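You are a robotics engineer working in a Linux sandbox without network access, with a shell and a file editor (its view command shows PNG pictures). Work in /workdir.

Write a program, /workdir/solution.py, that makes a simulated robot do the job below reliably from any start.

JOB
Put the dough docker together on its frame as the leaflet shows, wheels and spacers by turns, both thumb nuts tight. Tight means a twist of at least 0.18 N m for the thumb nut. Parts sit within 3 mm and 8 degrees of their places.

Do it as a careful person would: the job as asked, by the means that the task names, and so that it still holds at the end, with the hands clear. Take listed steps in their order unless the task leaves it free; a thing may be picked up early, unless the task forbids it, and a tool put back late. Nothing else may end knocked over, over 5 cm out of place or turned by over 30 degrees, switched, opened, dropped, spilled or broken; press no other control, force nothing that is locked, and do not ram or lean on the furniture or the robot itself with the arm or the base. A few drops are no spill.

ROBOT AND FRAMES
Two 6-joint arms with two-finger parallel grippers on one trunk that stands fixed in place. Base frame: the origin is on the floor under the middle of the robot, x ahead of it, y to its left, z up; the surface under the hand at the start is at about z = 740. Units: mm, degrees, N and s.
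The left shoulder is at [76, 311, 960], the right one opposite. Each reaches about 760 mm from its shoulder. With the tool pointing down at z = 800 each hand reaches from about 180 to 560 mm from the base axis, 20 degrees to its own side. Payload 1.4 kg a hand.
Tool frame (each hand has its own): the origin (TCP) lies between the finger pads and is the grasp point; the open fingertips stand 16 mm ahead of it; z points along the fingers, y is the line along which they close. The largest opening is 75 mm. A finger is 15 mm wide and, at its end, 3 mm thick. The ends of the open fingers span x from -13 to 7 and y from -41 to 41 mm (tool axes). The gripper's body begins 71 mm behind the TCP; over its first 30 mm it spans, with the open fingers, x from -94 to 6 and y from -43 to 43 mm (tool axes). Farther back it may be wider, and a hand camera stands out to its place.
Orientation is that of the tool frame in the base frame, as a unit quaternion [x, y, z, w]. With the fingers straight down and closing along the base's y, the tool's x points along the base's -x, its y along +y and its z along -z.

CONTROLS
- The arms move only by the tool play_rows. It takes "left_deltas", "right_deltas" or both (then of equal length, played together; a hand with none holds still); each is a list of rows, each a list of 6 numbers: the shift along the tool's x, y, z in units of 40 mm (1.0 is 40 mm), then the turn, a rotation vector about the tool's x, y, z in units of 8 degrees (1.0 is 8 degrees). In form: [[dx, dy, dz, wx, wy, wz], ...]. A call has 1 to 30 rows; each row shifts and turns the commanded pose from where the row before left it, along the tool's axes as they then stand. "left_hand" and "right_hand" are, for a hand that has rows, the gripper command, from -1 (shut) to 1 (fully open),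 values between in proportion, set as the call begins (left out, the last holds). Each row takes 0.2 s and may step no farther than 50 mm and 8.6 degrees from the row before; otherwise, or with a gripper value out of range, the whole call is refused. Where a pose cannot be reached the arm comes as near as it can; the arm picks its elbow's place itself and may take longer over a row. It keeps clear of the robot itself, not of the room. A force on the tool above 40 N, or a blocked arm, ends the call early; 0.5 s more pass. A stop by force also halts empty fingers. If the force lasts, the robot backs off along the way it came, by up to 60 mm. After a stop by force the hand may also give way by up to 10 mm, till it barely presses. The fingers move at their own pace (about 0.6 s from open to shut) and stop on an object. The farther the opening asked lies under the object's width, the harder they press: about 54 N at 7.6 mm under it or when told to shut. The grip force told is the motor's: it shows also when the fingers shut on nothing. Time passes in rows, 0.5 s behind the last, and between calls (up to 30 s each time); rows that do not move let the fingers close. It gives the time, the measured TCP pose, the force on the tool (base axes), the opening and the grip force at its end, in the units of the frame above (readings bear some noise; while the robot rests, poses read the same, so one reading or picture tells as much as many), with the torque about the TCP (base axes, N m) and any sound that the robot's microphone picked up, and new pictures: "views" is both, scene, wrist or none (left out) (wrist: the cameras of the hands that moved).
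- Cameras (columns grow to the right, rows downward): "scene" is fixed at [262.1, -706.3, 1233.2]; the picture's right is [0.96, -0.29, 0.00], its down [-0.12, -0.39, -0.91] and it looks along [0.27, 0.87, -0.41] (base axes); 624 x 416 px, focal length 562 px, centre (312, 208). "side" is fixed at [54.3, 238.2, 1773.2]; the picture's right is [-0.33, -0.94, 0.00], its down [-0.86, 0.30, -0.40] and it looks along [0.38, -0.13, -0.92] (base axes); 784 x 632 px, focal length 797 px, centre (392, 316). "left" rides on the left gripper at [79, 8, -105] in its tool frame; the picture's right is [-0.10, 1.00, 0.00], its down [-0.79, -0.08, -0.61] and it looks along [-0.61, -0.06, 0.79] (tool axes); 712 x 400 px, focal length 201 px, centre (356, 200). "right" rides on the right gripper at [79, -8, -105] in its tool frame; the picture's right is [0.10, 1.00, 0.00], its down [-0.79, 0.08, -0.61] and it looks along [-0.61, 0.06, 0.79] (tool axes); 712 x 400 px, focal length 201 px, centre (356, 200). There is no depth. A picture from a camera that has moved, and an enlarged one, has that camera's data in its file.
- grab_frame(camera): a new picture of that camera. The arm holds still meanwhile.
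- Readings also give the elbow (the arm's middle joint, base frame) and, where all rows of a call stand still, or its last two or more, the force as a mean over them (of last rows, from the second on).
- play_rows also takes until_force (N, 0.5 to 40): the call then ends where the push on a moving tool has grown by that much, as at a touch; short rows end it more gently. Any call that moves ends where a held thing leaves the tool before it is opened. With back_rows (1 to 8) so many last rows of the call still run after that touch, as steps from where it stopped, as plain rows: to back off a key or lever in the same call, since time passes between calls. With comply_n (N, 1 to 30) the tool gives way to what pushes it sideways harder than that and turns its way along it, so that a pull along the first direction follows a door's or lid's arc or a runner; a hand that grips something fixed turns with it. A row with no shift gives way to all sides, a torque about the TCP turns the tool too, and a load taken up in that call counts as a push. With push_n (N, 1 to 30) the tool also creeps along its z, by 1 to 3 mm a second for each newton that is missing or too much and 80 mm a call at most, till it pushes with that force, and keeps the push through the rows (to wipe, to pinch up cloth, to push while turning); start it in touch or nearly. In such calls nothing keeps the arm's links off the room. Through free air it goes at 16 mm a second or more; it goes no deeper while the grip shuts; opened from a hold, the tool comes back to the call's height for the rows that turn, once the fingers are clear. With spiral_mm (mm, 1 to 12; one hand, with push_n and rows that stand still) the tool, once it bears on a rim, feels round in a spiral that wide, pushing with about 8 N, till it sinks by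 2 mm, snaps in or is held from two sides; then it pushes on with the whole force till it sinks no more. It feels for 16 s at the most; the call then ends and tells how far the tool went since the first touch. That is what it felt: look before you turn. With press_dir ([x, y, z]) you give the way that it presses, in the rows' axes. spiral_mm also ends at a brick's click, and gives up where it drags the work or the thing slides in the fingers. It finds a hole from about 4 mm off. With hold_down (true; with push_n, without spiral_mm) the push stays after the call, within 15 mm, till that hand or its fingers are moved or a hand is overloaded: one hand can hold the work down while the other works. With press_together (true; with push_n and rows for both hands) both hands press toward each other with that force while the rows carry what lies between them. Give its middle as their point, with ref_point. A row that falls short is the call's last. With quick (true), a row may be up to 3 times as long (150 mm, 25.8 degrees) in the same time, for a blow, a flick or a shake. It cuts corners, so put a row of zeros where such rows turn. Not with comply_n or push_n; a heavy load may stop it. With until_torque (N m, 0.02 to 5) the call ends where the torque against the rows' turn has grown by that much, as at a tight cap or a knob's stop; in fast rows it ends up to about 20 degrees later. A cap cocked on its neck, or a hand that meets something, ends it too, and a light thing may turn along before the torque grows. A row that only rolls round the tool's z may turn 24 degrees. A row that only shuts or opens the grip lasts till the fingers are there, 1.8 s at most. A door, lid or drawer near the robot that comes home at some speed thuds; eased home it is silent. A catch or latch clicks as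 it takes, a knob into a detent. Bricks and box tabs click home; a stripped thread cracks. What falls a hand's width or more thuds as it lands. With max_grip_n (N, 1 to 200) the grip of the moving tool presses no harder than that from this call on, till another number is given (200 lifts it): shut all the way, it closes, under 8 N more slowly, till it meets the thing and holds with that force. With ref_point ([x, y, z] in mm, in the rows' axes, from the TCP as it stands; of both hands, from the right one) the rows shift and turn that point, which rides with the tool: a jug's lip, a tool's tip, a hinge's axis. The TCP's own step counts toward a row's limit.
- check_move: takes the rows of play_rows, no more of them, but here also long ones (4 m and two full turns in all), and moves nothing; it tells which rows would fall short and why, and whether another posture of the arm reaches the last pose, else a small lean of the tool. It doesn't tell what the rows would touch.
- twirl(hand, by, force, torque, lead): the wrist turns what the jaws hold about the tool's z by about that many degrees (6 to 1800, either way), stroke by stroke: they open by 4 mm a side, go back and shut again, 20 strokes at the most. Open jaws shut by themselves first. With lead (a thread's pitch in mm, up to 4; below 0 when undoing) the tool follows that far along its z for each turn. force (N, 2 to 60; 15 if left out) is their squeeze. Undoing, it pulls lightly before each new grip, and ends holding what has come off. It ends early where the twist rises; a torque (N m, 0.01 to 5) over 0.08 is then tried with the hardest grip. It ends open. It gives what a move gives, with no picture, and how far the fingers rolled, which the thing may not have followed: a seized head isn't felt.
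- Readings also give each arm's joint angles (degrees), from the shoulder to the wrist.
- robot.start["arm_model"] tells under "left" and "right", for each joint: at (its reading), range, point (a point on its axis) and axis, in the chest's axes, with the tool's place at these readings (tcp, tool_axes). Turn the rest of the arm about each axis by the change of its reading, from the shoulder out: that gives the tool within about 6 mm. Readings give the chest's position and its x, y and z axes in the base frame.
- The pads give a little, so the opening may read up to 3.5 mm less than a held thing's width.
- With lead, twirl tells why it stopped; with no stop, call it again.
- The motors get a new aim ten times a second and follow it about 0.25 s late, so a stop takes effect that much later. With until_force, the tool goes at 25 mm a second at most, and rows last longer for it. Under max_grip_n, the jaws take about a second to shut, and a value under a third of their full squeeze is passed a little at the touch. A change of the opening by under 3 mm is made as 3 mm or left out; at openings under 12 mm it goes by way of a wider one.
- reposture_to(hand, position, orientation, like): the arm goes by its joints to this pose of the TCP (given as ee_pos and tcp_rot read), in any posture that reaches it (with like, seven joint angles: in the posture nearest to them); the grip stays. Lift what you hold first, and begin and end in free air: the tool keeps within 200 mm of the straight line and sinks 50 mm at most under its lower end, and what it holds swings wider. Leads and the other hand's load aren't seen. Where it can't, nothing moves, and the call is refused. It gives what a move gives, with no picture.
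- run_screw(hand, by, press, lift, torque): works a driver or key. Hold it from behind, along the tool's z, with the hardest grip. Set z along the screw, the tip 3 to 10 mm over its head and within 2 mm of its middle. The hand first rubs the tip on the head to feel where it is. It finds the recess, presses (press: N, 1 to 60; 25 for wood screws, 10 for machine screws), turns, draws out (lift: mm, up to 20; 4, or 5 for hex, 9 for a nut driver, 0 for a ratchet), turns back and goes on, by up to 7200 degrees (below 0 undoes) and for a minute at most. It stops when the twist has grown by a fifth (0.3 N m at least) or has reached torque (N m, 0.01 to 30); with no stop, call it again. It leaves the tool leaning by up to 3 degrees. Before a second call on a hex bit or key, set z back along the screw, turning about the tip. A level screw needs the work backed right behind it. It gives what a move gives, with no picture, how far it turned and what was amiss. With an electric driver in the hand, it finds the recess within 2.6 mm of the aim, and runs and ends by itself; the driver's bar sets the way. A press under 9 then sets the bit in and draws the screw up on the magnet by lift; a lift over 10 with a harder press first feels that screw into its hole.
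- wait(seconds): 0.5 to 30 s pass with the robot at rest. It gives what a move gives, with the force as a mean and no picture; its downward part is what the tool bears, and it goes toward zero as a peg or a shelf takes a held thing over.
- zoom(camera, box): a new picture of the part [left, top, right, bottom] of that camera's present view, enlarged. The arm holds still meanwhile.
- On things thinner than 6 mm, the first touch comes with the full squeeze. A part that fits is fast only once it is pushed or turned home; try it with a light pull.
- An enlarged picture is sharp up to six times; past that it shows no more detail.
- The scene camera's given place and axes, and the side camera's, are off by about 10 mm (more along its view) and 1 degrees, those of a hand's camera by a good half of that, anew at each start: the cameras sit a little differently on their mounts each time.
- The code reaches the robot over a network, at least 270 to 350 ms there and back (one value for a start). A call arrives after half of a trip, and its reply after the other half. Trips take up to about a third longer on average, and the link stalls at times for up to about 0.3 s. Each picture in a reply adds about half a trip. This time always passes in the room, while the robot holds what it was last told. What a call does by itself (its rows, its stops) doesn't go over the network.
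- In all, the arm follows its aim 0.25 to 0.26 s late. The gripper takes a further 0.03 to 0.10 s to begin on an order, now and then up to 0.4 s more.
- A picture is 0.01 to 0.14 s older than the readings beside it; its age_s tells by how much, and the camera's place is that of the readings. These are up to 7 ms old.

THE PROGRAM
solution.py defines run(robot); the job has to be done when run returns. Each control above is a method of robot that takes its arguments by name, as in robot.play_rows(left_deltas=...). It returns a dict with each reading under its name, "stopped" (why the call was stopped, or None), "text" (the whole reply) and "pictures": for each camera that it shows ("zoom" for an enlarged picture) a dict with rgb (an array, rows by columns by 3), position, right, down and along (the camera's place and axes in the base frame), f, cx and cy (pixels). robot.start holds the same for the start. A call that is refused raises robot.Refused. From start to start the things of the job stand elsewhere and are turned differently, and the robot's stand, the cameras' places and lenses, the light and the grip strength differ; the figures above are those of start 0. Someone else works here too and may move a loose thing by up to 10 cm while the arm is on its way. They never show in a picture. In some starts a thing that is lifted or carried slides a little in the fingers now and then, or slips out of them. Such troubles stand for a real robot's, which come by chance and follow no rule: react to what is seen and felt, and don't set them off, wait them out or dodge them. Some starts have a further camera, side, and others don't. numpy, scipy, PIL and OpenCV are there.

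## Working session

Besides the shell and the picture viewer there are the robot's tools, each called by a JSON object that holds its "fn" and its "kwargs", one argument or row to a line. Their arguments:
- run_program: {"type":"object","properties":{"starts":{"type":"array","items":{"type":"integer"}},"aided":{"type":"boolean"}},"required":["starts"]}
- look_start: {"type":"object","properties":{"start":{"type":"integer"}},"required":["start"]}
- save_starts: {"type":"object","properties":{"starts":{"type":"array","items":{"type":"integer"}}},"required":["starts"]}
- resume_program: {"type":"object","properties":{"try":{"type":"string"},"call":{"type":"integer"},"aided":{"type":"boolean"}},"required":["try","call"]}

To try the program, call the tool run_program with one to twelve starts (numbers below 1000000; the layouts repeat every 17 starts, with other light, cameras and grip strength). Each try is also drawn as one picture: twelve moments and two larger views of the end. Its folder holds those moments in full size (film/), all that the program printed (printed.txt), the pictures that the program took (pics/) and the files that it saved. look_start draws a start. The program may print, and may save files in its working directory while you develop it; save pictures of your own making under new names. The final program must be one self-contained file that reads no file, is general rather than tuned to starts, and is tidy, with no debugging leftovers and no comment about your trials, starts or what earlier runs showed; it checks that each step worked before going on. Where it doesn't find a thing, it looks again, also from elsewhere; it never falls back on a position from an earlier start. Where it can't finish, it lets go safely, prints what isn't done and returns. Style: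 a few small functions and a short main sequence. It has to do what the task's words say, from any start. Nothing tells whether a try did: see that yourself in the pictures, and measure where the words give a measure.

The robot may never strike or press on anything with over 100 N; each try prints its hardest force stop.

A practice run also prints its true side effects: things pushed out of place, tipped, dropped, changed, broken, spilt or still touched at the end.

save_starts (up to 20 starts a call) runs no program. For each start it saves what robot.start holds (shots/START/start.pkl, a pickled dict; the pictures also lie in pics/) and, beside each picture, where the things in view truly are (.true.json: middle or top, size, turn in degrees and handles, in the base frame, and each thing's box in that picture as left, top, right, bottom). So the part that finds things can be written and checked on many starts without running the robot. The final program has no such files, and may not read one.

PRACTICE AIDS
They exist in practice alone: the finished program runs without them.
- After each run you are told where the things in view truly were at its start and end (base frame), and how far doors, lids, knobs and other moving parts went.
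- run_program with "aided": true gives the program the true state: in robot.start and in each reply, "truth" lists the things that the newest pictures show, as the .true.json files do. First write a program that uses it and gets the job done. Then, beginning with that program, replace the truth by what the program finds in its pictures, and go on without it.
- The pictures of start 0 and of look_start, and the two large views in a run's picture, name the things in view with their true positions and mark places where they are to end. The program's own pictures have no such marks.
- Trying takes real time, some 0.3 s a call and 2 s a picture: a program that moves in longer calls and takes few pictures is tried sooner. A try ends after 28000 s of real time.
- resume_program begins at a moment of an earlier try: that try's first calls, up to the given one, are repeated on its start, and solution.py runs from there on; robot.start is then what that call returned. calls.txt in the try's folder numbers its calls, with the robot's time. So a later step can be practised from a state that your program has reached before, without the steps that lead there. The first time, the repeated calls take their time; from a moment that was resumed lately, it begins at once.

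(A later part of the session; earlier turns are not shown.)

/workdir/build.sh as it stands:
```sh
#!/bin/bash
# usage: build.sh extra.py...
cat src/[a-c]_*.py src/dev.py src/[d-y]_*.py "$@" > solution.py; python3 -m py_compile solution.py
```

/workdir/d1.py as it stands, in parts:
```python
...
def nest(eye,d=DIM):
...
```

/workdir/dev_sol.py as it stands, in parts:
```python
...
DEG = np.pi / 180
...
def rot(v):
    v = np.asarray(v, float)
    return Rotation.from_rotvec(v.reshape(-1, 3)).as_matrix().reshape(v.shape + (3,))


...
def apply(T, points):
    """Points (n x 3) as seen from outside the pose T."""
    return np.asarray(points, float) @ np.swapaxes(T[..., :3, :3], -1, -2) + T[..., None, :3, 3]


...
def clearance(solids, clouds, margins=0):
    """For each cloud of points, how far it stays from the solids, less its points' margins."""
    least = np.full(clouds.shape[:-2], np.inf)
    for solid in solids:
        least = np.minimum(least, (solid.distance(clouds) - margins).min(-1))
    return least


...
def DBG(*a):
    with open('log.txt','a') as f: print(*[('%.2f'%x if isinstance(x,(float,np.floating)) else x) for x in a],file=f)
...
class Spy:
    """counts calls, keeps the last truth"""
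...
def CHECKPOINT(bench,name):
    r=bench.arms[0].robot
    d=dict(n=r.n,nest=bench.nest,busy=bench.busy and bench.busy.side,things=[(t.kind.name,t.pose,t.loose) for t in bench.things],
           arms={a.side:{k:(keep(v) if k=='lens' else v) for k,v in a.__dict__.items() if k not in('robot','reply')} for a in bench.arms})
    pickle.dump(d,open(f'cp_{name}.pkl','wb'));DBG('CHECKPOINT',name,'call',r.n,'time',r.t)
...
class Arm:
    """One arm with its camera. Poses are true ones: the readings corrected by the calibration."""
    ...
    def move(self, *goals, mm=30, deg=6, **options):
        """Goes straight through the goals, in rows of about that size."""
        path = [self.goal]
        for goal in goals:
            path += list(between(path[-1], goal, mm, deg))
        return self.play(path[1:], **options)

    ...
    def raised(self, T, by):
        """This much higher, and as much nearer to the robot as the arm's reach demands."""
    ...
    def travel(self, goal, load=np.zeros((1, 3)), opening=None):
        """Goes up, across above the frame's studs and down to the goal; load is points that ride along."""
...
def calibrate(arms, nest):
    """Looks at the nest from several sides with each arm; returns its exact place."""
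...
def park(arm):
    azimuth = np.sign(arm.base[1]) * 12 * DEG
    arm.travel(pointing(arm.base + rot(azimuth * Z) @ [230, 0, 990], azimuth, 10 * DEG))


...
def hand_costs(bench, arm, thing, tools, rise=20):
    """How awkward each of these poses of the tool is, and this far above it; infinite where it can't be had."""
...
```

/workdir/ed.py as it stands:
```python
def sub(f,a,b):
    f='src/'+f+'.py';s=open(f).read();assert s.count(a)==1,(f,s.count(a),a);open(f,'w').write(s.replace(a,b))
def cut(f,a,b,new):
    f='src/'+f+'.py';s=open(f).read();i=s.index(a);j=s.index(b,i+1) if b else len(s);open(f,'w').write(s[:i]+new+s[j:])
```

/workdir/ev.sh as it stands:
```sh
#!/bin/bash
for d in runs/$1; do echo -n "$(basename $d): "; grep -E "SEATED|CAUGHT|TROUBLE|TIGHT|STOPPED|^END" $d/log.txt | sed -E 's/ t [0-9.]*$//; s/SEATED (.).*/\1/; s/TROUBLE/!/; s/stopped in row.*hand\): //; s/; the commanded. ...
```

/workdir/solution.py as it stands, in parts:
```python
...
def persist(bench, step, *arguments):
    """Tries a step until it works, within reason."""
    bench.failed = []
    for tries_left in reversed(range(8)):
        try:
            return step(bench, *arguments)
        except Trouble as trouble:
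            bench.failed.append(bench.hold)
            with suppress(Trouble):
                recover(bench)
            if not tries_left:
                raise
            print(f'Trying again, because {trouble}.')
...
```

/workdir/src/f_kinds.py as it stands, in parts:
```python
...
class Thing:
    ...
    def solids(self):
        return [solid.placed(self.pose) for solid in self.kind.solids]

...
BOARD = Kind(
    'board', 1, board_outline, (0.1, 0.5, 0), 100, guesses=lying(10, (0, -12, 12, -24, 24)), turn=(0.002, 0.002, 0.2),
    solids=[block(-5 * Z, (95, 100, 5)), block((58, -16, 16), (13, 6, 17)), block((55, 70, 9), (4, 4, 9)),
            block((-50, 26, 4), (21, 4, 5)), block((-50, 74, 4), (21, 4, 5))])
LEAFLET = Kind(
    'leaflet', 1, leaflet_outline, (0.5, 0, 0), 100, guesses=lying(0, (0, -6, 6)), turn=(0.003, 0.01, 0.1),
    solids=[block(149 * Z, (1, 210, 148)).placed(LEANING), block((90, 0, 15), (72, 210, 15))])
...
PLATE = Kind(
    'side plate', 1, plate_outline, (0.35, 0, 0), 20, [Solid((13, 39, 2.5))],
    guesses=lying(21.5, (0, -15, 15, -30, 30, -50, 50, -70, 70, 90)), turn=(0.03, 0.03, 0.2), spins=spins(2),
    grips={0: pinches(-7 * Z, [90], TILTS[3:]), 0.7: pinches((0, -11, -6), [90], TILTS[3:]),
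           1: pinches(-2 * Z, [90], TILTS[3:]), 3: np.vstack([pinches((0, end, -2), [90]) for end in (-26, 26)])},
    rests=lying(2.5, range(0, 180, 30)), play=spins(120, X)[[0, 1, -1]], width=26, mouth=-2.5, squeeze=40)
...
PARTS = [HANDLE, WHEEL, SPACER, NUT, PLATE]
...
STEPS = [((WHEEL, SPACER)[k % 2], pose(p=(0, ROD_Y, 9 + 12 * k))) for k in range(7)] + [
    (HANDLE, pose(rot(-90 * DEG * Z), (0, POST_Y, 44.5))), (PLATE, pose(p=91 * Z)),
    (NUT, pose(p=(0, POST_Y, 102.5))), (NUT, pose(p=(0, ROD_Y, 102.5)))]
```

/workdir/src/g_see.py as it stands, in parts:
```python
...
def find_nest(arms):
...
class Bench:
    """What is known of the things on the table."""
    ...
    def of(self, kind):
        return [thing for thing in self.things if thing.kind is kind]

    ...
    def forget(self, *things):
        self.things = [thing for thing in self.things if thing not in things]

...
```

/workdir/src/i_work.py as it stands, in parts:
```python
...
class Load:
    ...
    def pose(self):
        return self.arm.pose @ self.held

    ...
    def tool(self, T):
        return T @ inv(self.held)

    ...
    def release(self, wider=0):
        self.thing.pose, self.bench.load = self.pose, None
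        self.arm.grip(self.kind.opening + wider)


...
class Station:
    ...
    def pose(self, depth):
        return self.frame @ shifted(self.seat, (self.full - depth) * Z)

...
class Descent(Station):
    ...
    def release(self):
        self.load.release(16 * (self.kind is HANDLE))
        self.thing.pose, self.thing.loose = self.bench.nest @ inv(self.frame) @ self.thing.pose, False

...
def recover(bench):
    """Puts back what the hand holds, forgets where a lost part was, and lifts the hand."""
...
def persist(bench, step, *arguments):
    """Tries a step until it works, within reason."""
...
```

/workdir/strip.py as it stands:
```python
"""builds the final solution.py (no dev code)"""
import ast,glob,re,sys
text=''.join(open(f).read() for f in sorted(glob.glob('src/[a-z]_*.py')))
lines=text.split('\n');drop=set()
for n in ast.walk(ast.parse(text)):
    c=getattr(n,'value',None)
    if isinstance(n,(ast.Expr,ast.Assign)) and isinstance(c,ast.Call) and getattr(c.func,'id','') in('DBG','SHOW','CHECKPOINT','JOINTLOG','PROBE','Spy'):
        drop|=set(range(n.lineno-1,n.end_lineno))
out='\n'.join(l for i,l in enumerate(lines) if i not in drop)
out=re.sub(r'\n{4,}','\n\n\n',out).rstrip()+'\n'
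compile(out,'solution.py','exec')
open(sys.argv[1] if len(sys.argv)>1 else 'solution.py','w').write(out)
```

```bash
cd /workdir && cat > exp61.py <<'E'

def run(robot):
    robot = Spy(robot)
    arms = [Arm(robot, side) for side in ('left', 'right')]
    for arm in arms:
        park(arm)
    bench = Bench(arms, calibrate(arms, find_nest(arms)))
    persist(bench, Bench.survey, [LEAFLET, BOARD] + PARTS)
    rng = np.random.default_rng(int(bench.nest[0, 3] * 1000))
    rack = bench.of(PLATE)[0].place
    for k in range(8):
        try:
            load = persist(bench, fetch, PLATE, dict(STEPS)[PLATE])
        except Trouble as trouble:
            print('FAILED', k, trouble); DBG('FAILED', k, trouble); CHECKPOINT(bench, 'failed'); break
        DBG('HELD', k, 't', robot.t)
        if k == 7:
            break
        for n in range(4000):
            s = rng.uniform() ** 3 * 0.4 + n / 8000
            p = rack * (1 - s) + bench.nest[:3, 3] * s + np.r_[rng.normal(0, 10, 2), rng.uniform(25, 80)]
            T = pose(rot(rng.uniform(0, 6.283) * Z) @ rot(np.r_[rng.normal(0, [20, 8]), 0] * DEG), p)
            if hand_costs(bench, load.arm, load.thing, load.tool(T)[None])[0] < 2 and clearance(bench.solids(load.thing), apply(T, PLATE.hull)) > 10:
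                break
        try:
            load.arm.travel(load.tool(T), apply(load.held, PLATE.hull))
        except Trouble as trouble:
            DBG('TROUBLE', trouble)
        load.release(15); bench.forget(load.thing)
        load.arm.move(load.arm.raised(load.arm.goal, 45), mm=12)
        r = robot.grab_frame(camera='scene')
        DBG('DROPPED', k, p.round(), [(t['centre'], t['yaw'], t['tilt']) for t in r.get('truth', []) if 'plate' in t['name']])
        CHECKPOINT(bench, f'drop{k}')
    if bench.load:
        recover(bench)
    for arm in arms:
        park(arm)
E
./build.sh exp61.py
```

```text
(no output)
```

{"fn": "run_program", "kwargs": {
  "starts": [70,74,60,72],
  "aided": true
}}

```text
start 70: the program ran to its end; ended at 392 s after 258 calls; force stops 0; side effects: none; picture: runs/041_start70/film.png
truly, at the start (base frame, mm): spiked wheel middle [378.0, -121.0, 746.0], turned 34.0 degrees; spacer ring middle [513.0, -270.0, 746.0], turned -109.0 degrees; spiked wheel middle [636.0, -166.0, 746.0], turned 154.0 degrees; spacer ring middle [604.0, 17.0, 746.0], turned 113.0 degrees; spiked wheel middle [432.0, -298.0, 746.0], turned -140.0 degrees; spacer ring middle [400.0, -190.0, 746.0], turned -151.0 degrees; spiked wheel middle [597.0, -309.0, 746.0], turned -87.0 degrees; docker handle middle [382.0, 111.0, 751.0], turned 93.0 degrees; side plate middle [511.0, 289.0, 761.0], turned -95.0 degrees; thumb nut middle [348.0, 297.0, 747.0], turned -174.0 degrees; thumb nut middle [557.0, 214.0, 757.0], turned -159.0 degrees; dough docker frame middle [507.0, -60.0, 810.0], turned -90.0 degrees; mozzarella slice middle [460.0, -398.0, 754.0], turned -30.0 degrees; parts board middle [556.0, 235.0, 762.0], turned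 -95.0 degrees; black olive middle [526.0, -398.0, 757.0], turned 7.0 degrees; mozzarella slice middle [457.0, -462.0, 754.0], turned 30.0 degrees
truly, at the end (base frame, mm): spiked wheel middle [378.0, -121.0, 746.0], turned 34.0 degrees; spacer ring middle [513.0, -270.0, 746.0], turned -109.0 degrees; spiked wheel middle [636.0, -166.0, 746.0], turned 154.0 degrees; spacer ring middle [604.0, 17.0, 746.0], turned 113.0 degrees; spiked wheel middle [432.0, -298.0, 746.0], turned -140.0 degrees; spacer ring middle [400.0, -190.0, 746.0], turned -151.0 degrees; spiked wheel middle [597.0, -309.0, 746.0], turned -87.0 degrees; docker handle middle [382.0, 111.0, 751.0], turned 93.0 degrees; side plate middle [504.0, 292.0, 761.0], turned -142.0 degrees; thumb nut middle [348.0, 297.0, 747.0], turned -174.0 degrees; thumb nut middle [564.0, 192.0, 757.0], turned -132.0 degrees; mozzarella slice middle [460.0, -398.0, 754.0], turned -30.0 degrees; mozzarella slice middle [457.0, -462.0, 754.0], turned 30.0 degrees; black olive middle [526.0, -398.0, 757.0], turned 7.0 degrees; mushroom cap middle [523.0, -462.0, 756.0], turned 67.0 degrees; parts board middle [548.0, 236.0, 762.0], turned -94.0 degrees
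Trying again, because a side plate is no longer where it was.
Trying again, because a side plate is no longer where it was.

start 74: the program ran to its end; ended at 689 s after 394 calls; force stops 0; side effects: none; picture: runs/041_start74/film.png
truly, at the start (base frame, mm): spiked wheel middle [404.0, -139.0, 746.0], turned 17.0 degrees; spacer ring middle [569.0, -7.0, 746.0], turned -107.0 degrees; spiked wheel middle [636.0, -130.0, 746.0], turned -119.0 degrees; spacer ring middle [679.0, -55.0, 746.0], turned 174.0 degrees; spiked wheel middle [323.0, -268.0, 746.0], turned -116.0 degrees; spacer ring middle [416.0, -68.0, 746.0], turned -25.0 degrees; spiked wheel middle [522.0, -273.0, 746.0], turned 124.0 degrees; docker handle middle [510.0, 246.0, 761.0], turned 64.0 degrees; side plate middle [464.0, 263.0, 761.0], turned -90.0 degrees; thumb nut middle [432.0, 68.0, 747.0], turned 65.0 degrees; thumb nut middle [492.0, 168.0, 757.0], turned -96.0 degrees; dough docker frame middle [507.0, -60.0, 810.0], turned -90.0 degrees; mozzarella slice middle [460.0, -398.0, 754.0], turned -30.0 degrees; black olive middle [526.0, -398.0, 757.0], turned 7.0 degrees; mozzarella slice middle [457.0, -462.0, 754.0], turned 30.0 degrees; parts board middle [513.0, 213.0, 762.0], turned -90.0 degrees
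truly, at the end (base frame, mm): spiked wheel middle [404.0, -139.0, 746.0], turned 17.0 degrees; spacer ring middle [569.0, -7.0, 746.0], turned -107.0 degrees; spiked wheel middle [636.0, -130.0, 746.0], turned -119.0 degrees; spacer ring middle [679.0, -55.0, 746.0], turned 174.0 degrees; spiked wheel middle [323.0, -268.0, 746.0], turned -116.0 degrees; spacer ring middle [416.0, -68.0, 746.0], turned -25.0 degrees; spiked wheel middle [522.0, -273.0, 746.0], turned 124.0 degrees; docker handle middle [324.0, -6.0, 751.0], turned -91.0 degrees; side plate middle [428.0, 172.0, 752.0], turned -177.0 degrees; thumb nut middle [432.0, 68.0, 747.0], turned 65.0 degrees; thumb nut middle [534.0, 153.0, 763.0], turned 152.0 degrees; mozzarella slice middle [460.0, -398.0, 754.0], turned -30.0 degrees; mozzarella slice middle [457.0, -462.0, 754.0], turned 30.0 degrees; black olive middle [526.0, -398.0, 757.0], turned 7.0 degrees; parts board middle [515.0, 214.0, 762.0], turned -91.0 degrees; mushroom cap middle [523.0, -462.0, 756.0], turned 67.0 degrees
Trying again, because a side plate is no longer where it was.
Trying again, because a side plate is no longer where it was.

start 60: the program ran to its end; ended at 782 s after 418 calls; force stops 0; side effects: none; picture: runs/041_start60/film.png
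truly, at the start (base frame, mm): spiked wheel middle [414.0, -96.0, 746.0], turned 27.0 degrees; spacer ring middle [765.0, 206.0, 746.0], turned -82.0 degrees; spiked wheel middle [536.0, -155.0, 746.0], turned 96.0 degrees; spacer ring middle [685.0, 110.0, 746.0], turned -82.0 degrees; spiked wheel middle [340.0, -190.0, 746.0], turned 133.0 degrees; spacer ring middle [589.0, 441.0, 746.0], turned 177.0 degrees; spiked wheel middle [551.0, -237.0, 746.0], turned -62.0 degrees; docker handle middle [689.0, 9.0, 751.0], turned 92.0 degrees; side plate middle [524.0, 307.0, 761.0], turned -87.0 degrees; thumb nut middle [475.0, 204.0, 753.0], turned -128.0 degrees; thumb nut middle [568.0, 223.0, 757.0], turned -113.0 degrees; dough docker frame middle [557.0, -10.0, 810.0], turned -90.0 degrees; mozzarella slice middle [510.0, -348.0, 754.0], turned -30.0 degrees; parts board middle [577.0, 260.0, 762.0], turned -87.0 degrees; black olive middle [576.0, -348.0, 757.0], turned 7.0 degrees; mozzarella slice middle [507.0, -412.0, 754.0], turned 30.0 degrees
truly, at the end (base frame, mm): spiked wheel middle [414.0, -96.0, 746.0], turned 27.0 degrees; spacer ring middle [765.0, 206.0, 746.0], turned -82.0 degrees; spiked wheel middle [536.0, -155.0, 746.0], turned 96.0 degrees; spacer ring middle [685.0, 110.0, 746.0], turned -82.0 degrees; spiked wheel middle [340.0, -190.0, 746.0], turned 133.0 degrees; spacer ring middle [589.0, 441.0, 746.0], turned 177.0 degrees; spiked wheel middle [551.0, -237.0, 746.0], turned -62.0 degrees; docker handle middle [689.0, 9.0, 751.0], turned 92.0 degrees; side plate middle [550.0, 200.0, 761.0], turned -118.0 degrees; thumb nut middle [475.0, 204.0, 753.0], turned -127.0 degrees; thumb nut middle [570.0, 236.0, 758.0], turned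 -81.0 degrees; mozzarella slice middle [510.0, -348.0, 754.0], turned -30.0 degrees; mozzarella slice middle [507.0, -412.0, 754.0], turned 30.0 degrees; black olive middle [576.0, -348.0, 757.0], turned 7.0 degrees; mushroom cap middle [573.0, -412.0, 756.0], turned 67.0 degrees; parts board middle [576.0, 260.0, 762.0], turned -87.0 degrees
Trying again, because no side plate was found where a hand can take it.
Trying again, because the fingers missed the side plate.
Trying again, because no side plate was found where a hand can take it.
Trying again, because no side plate was found where a hand can take it.
Trying again, because a side plate is no longer where it was.
Trying again, because a side plate is no longer where it was.
Trying again, because no side plate was found where a hand can take it.
Trying again, because no side plate was found where a hand can take it.
Trying again, because no side plate was found where a hand can take it.

start 72: the program ran to its end; ended at 423 s after 240 calls; force stops 0; side effects: none; picture: runs/041_start72/film.png
truly, at the start (base frame, mm): spiked wheel middle [428.0, -165.0, 746.0], turned -108.0 degrees; spacer ring middle [391.0, -4.0, 746.0], turned 166.0 degrees; spiked wheel middle [684.0, -203.0, 746.0], turned -2.0 degrees; spacer ring middle [477.0, -61.0, 746.0], turned -40.0 degrees; spiked wheel middle [536.0, -289.0, 746.0], turned 178.0 degrees; spacer ring middle [427.0, -53.0, 746.0], turned 103.0 degrees; spiked wheel middle [686.0, -309.0, 746.0], turned 177.0 degrees; docker handle middle [610.0, 356.0, 758.0], turned 26.0 degrees; side plate middle [511.0, 302.0, 761.0], turned -97.0 degrees; thumb nut middle [450.0, 151.0, 753.0], turned 44.0 degrees; thumb nut middle [518.0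, 99.0, 747.0], turned -107.0 degrees; dough docker frame middle [557.0, -60.0, 810.0], turned -90.0 degrees; mozzarella slice middle [510.0, -398.0, 754.0], turned -30.0 degrees; parts board middle [555.0, 246.0, 762.0], turned -97.0 degrees; mozzarella slice middle [507.0, -462.0, 754.0], turned 30.0 degrees; black olive middle [576.0, -398.0, 757.0], turned 7.0 degrees
truly, at the end (base frame, mm): spiked wheel middle [428.0, -165.0, 746.0], turned -108.0 degrees; spacer ring middle [391.0, -4.0, 746.0], turned 166.0 degrees; spiked wheel middle [684.0, -203.0, 746.0], turned -2.0 degrees; spacer ring middle [477.0, -61.0, 746.0], turned -40.0 degrees; spiked wheel middle [536.0, -289.0, 746.0], turned 178.0 degrees; spacer ring middle [427.0, -53.0, 746.0], turned 103.0 degrees; spiked wheel middle [686.0, -309.0, 746.0], turned 177.0 degrees; docker handle middle [612.0, 360.0, 756.0], turned 22.0 degrees; side plate middle [518.0, 217.0, 752.0], turned -33.0 degrees; thumb nut middle [450.0, 152.0, 752.0], turned 47.0 degrees; thumb nut middle [518.0, 99.0, 747.0], turned -107.0 degrees; mozzarella slice middle [510.0, -398.0, 754.0], turned -30.0 degrees; mozzarella slice middle [507.0, -462.0, 754.0], turned 30.0 degrees; parts board middle [556.0, 248.0, 762.0], turned -97.0 degrees; black olive middle [576.0, -398.0, 757.0], turned 7.0 degrees; mushroom cap middle [573.0, -462.0, 756.0], turned 67.0 degrees
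```

```bash
cd /workdir && for s in 60 70 74 72; do echo == $s; grep -E "^(plan|DROPPED|HELD|TROUBLE|FAILED)|STOPPED|raked|at hold" runs/041_start$s/log.txt | awk '/at hold/{if(($NF+0)>2.5 )print; next}{print}' | cut -c1-118 | sed 's/ t [0-9.]*$//; s/TROUBLE/T!/; s/side plate //' | tr '\n' ';' | sed 's/DROPPED/\nD/g'; echo; done
```

```text
== 60
plan si@514,306 l c4.3 t50 h-88;HELD 0;
D 0 [514. 280. 822.] [([526.0, 262.0, 757.0], 13.0, 160)];plan si@514,260 l c6.6 t45 h19;HELD 1;
D 1 [512. 253. 796.] [([525.0, 257.0, 752.0], -20.0, 180)];plan si@511,257 l c7.8 t50 h-16;HELD 2;
D 2 [514. 311. 812.] [([536.0, 361.0, 754.0], -102.0, 163)];T! no was found where a hand can take it;plan si@520,364 l c4.0 t34 h71;HELD 3;
D 3 [510. 302. 803.] [([523.0, 308.0, 752.0], 174.0, 180)];plan si@510,307 l c16.2 t28 h-8 ->380,47 y89 T0;  at hold [ 1.3  -0.25  8.23];T! the fingers missed the side plate;plan si@512,308 l c18.0 t49 h-6 ->380,47 y89 T0;plan si@381,49 r c4.8 t47 h-47;HELD 4;
D 4 [527. 194. 818.] [([536.0, 194.0, 752.0], -180.0, 180)];plan si@525,193 l c4.8 t49 h13;HELD 5;
D 5 [515. 308. 836.] [([538.0, 308.0, 752.0], 179.0, 180)];plan si@525,306 l c15.1 t48 h-2 ->380,47 y89 T0;plan si@379,46 r c4.8 t47 h-48;HELD 6;
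D 6 [542. 198. 824.] [([551.0, 201.0, 761.0], -118.0, 167)];T! no was found where a hand can take it;T! no was found where a hand can take it;plan si@537,202 r c5.6 t53 h10;plan si@521,213 l c3.2 t51 h9;T! a is no longer where it was;plan si@540,198 r c5.5 t54 h10;plan si@523,211 l c6.2 t52 h4;T! a is no longer where it was;T! no was found where a hand can take it;T! no was found where a hand can take it;T! no was found where a hand can take it;plan si@537,202 r c5.5 t53 h10;plan si@544,207 r c8.2 t54 h15;plan si@542,202 r c9.4 t56 h16;HELD 7;
== 70
plan si@513,291 l c3.2 t43 h86;HELD 0;
D 0 [525. 258. 828.] [([565.0, 273.0, 752.0], 111.0, 180)];plan si@563,274 l c4.0 t45 h-66;HELD 1;
D 1 [518. 275. 797.] [([519.0, 281.0, 757.0], 176.0, 21)];plan si@518,282 l c5.7 t42 h-2;HELD 2;
D 2 [507. 258. 806.] [([506.0, 234.0, 752.0], -159.0, 180)];plan si@501,235 l c6.0 t42 h33;plan si@505,233 l c4.7 t43 h30;HELD 3;
D 3 [506. 267. 827.] [([497.0, 279.0, 761.0], -136.0, 180)];plan si@498,281 l c5.6 t45 h45;HELD 4;
D 4 [524. 250. 804.] [([522.0, 227.0, 752.0], 169.0, 180)];  raked [11.46 -0.22 13.21] [2.4, -0.7, -0.6];T! a is no longer where it was;  raked [11.37 -1.68 12.81] [2.8, 0.0, -0.9];T! a is no longer where it was;plan si@507,226 l c3.9 t48 h0;HELD 5;
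D 5 [524. 253. 789.] [([525.0, 246.0, 759.0], 124.0, 170)];plan si@524,248 l c2.8 t36 h-49;HELD 6;
D 6 [519. 275. 798.] [([506.0, 293.0, 761.0], -142.0, 180)];plan si@504,293 l c4.1 t47 h38;HELD 7;
== 74
plan si@457,267 l c2.8 t43 h-85;HELD 0;
D 0 [447. 274. 834.] [([455.0, 285.0, 761.0], 91.0, 0)];plan si@447,289 l c4.0 t37 h96;HELD 1;
D 1 [457. 219. 822.] [([461.0, 240.0, 765.0], 46.0, 18)];plan aside ha@476,203 l c9.0 t16 h71 ->320,49 y-90 T89;plan si@445,265 l c5.1 t43 h26;HELD 2;
D 2 [471. 174. 814.] [([479.0, 173.0, 752.0], 51.0, 0)];  raked [ 6.38 -4.3   6.85] [1.9, 0.0, -0.4];plan si@452,182 r c4.9 t42 h-10;plan si@454,184 r c5.5 t44 h-12;plan si@454,184 r c5.5 t44 h-12;  at hold [2.54 2.73 3.68];HELD 3;
D 3 [467. 216. 841.] [([464.0, 207.0, 758.0], 92.0, 8)];plan si@460,211 l c3.7 t39 h-78;T! a is no longer where it was;plan si@522,222 l c4.1 t42 h86;HELD 4;
D 4 [468. 215. 817.] [([482.0, 218.0, 752.0], 1.0, 0)];plan si@474,222 l c9.9 t44 h12;plan si@473,224 l c13.9 t47 h12 ->300,184 y0 T0;plan si@296,185 r c3.5 t37 h25;HELD 5;  STOPPED play_rows stopped in row 12 (right hand): the held thing left the tool; the commanded pose is now the measur;T! the right arm was stopped: stopped in row 12 (right hand): the held thing left the tool; the commanded pose is;
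D 5 [470. 215. 831.] [([397.0, 192.0, 742.0], -83.0, 180)];plan si@392,194 l c16.3 t-27 h111 ->300,184 y150 T0;plan si@298,185 r c3.1 t37 h-3;HELD 6;
D 6 [482. 146. 826.] [([476.0, 143.0, 752.0], -109.0, 180)];  raked [ 5.83 -5.12  9.18] [0.8, 0.1, 0.0];T! a is no longer where it was;  raked [ 7.44 -3.21  7.09] [1.1, 1.0, -1.4];  raked [ 3.13 -5.95  3.83] [0.8, 0.5, -0.2];plan si@414,177 l c4.0 t43 h24;HELD 7;
== 72
plan si@500,322 l c8.4 t51 h84;plan si@492,319 l c11.3 t52 h83;HELD 0;
D 0 [496. 297. 805.] [([512.0, 281.0, 761.0], 150.0, 0)];plan si@502,301 l c6.8 t50 h-29;HELD 1;
D 1 [522. 260. 790.] [([535.0, 240.0, 752.0], 150.0, 0)];plan si@524,260 l c10.8 t50 h-23;HELD 2;
D 2 [509. 229. 791.] [([518.0, 210.0, 752.0], 152.0, 0)];plan si@506,230 l c12.5 t54 h-18;HELD 3;
D 3 [498. 309. 842.] [([514.0, 292.0, 761.0], -121.0, 0)];plan si@502,311 l c17.6 t38 h60 ->320,118 y0 T0;plan si@320,120 r c11.5 t47 h32;HELD 4;
D 4 [514. 199. 838.] [([522.0, 181.0, 752.0], 30.0, 0)];plan si@512,203 l c7.6 t48 h44;plan si@509,200 l c10.9 t50 h46;HELD 5;
D 5 [492. 299. 837.] [([505.0, 278.0, 761.0], -14.0, 0)];plan si@503,299 l c10.8 t51 h-12;HELD 6;
D 6 [506. 235. 836.] [([518.0, 216.0, 752.0], -33.0, 0)];plan si@506,236 l c10.7 t51 h-23;HELD 7;
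```

```bash
cd /workdir && python3 - <<'E'
from ed import *
sub('i_work',"for tries_left in reversed(range(8)):","for tries_left in reversed(range(12)):")
E
python3 strip.py && python3 lint.py && cp solution.py sol_042.py && rm -rf src_042 && cp -r src src_042; grep -nE "DBG|SHOW|CHECKPOINT|Spy|pickle|open\(|truth|JOINTLOG|PROBE" solution.py; head -32 solution.py; tail -32 solution.py
```

```text
unknown attrs ['Refused', 'play_rows', 'start', 'x']
unused defs ['run']
unused globals ['run']
long lines []
"""Puts the dough docker together: wheels and spacers by turns, handle, side plate, two thumb nuts.

Everything is measured with the hand cameras. Outline models of the parts are fitted to the
pictures, and views of the frame's wooden nest calibrate each arm's joint offsets.
Units are mm and radians; a pose is a 4 x 4 matrix, and most helpers also take stacks of them.
"""
from contextlib import suppress
from dataclasses import dataclass
from functools import cache
from itertools import product

import cv2
import numpy as np
from numpy.linalg import norm
from scipy import ndimage
from scipy.optimize import least_squares
from scipy.spatial.transform import Rotation

DEG = np.pi / 180
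X, Y, Z = np.eye(3)
TABLE = 740.0
NEST_HEIGHT = 19.0
ROD_Y, POST_Y, STUD_TOP = 26.0, -26.0, 107.5    # in the nest's axes, from the middle of its top
THREAD, PITCH = 5.0, 1.25       # how far below a stud's tip its thread takes a nut, and the thread's pitch


class Trouble(Exception):
    """A step did not work; it may be tried again."""


# ---------------------------------------------------------------- poses

            work.find(work.full - 1, within=4)
            return arm.move(arm.raised(arm.goal, 35), mm=10)
    raise Trouble('the thumb nut would not go tight')


# ---------------------------------------------------------------- the job

def assemble(bench, steps):
    """Works through the steps, taking each off the list once it is done."""
    persist(bench, Bench.survey, [LEAFLET, BOARD] + PARTS)
    with suppress(Trouble):
        persist(bench, make_room)
    persist(bench, Bench.survey, [HANDLE])
    while steps:
        kind, seat = steps[0]
        thing = persist(bench, put_on, kind, seat)
        if kind is NUT:
            persist(bench, tighten, thing, seat)
        del steps[0]


def run(robot):
    arms, steps = [Arm(robot, side) for side in ('left', 'right')], list(STEPS)
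    try:
        for arm in arms:
            park(arm)
        assemble(Bench(arms, calibrate(arms, find_nest(arms))), steps)
    except (Trouble, robot.Refused) as trouble:
        print(f'Stopped, because {trouble}. Not done:', ', '.join(kind.name for kind, _ in steps))
    for arm in arms:
        with suppress(Trouble, robot.Refused):
            park(arm)
```

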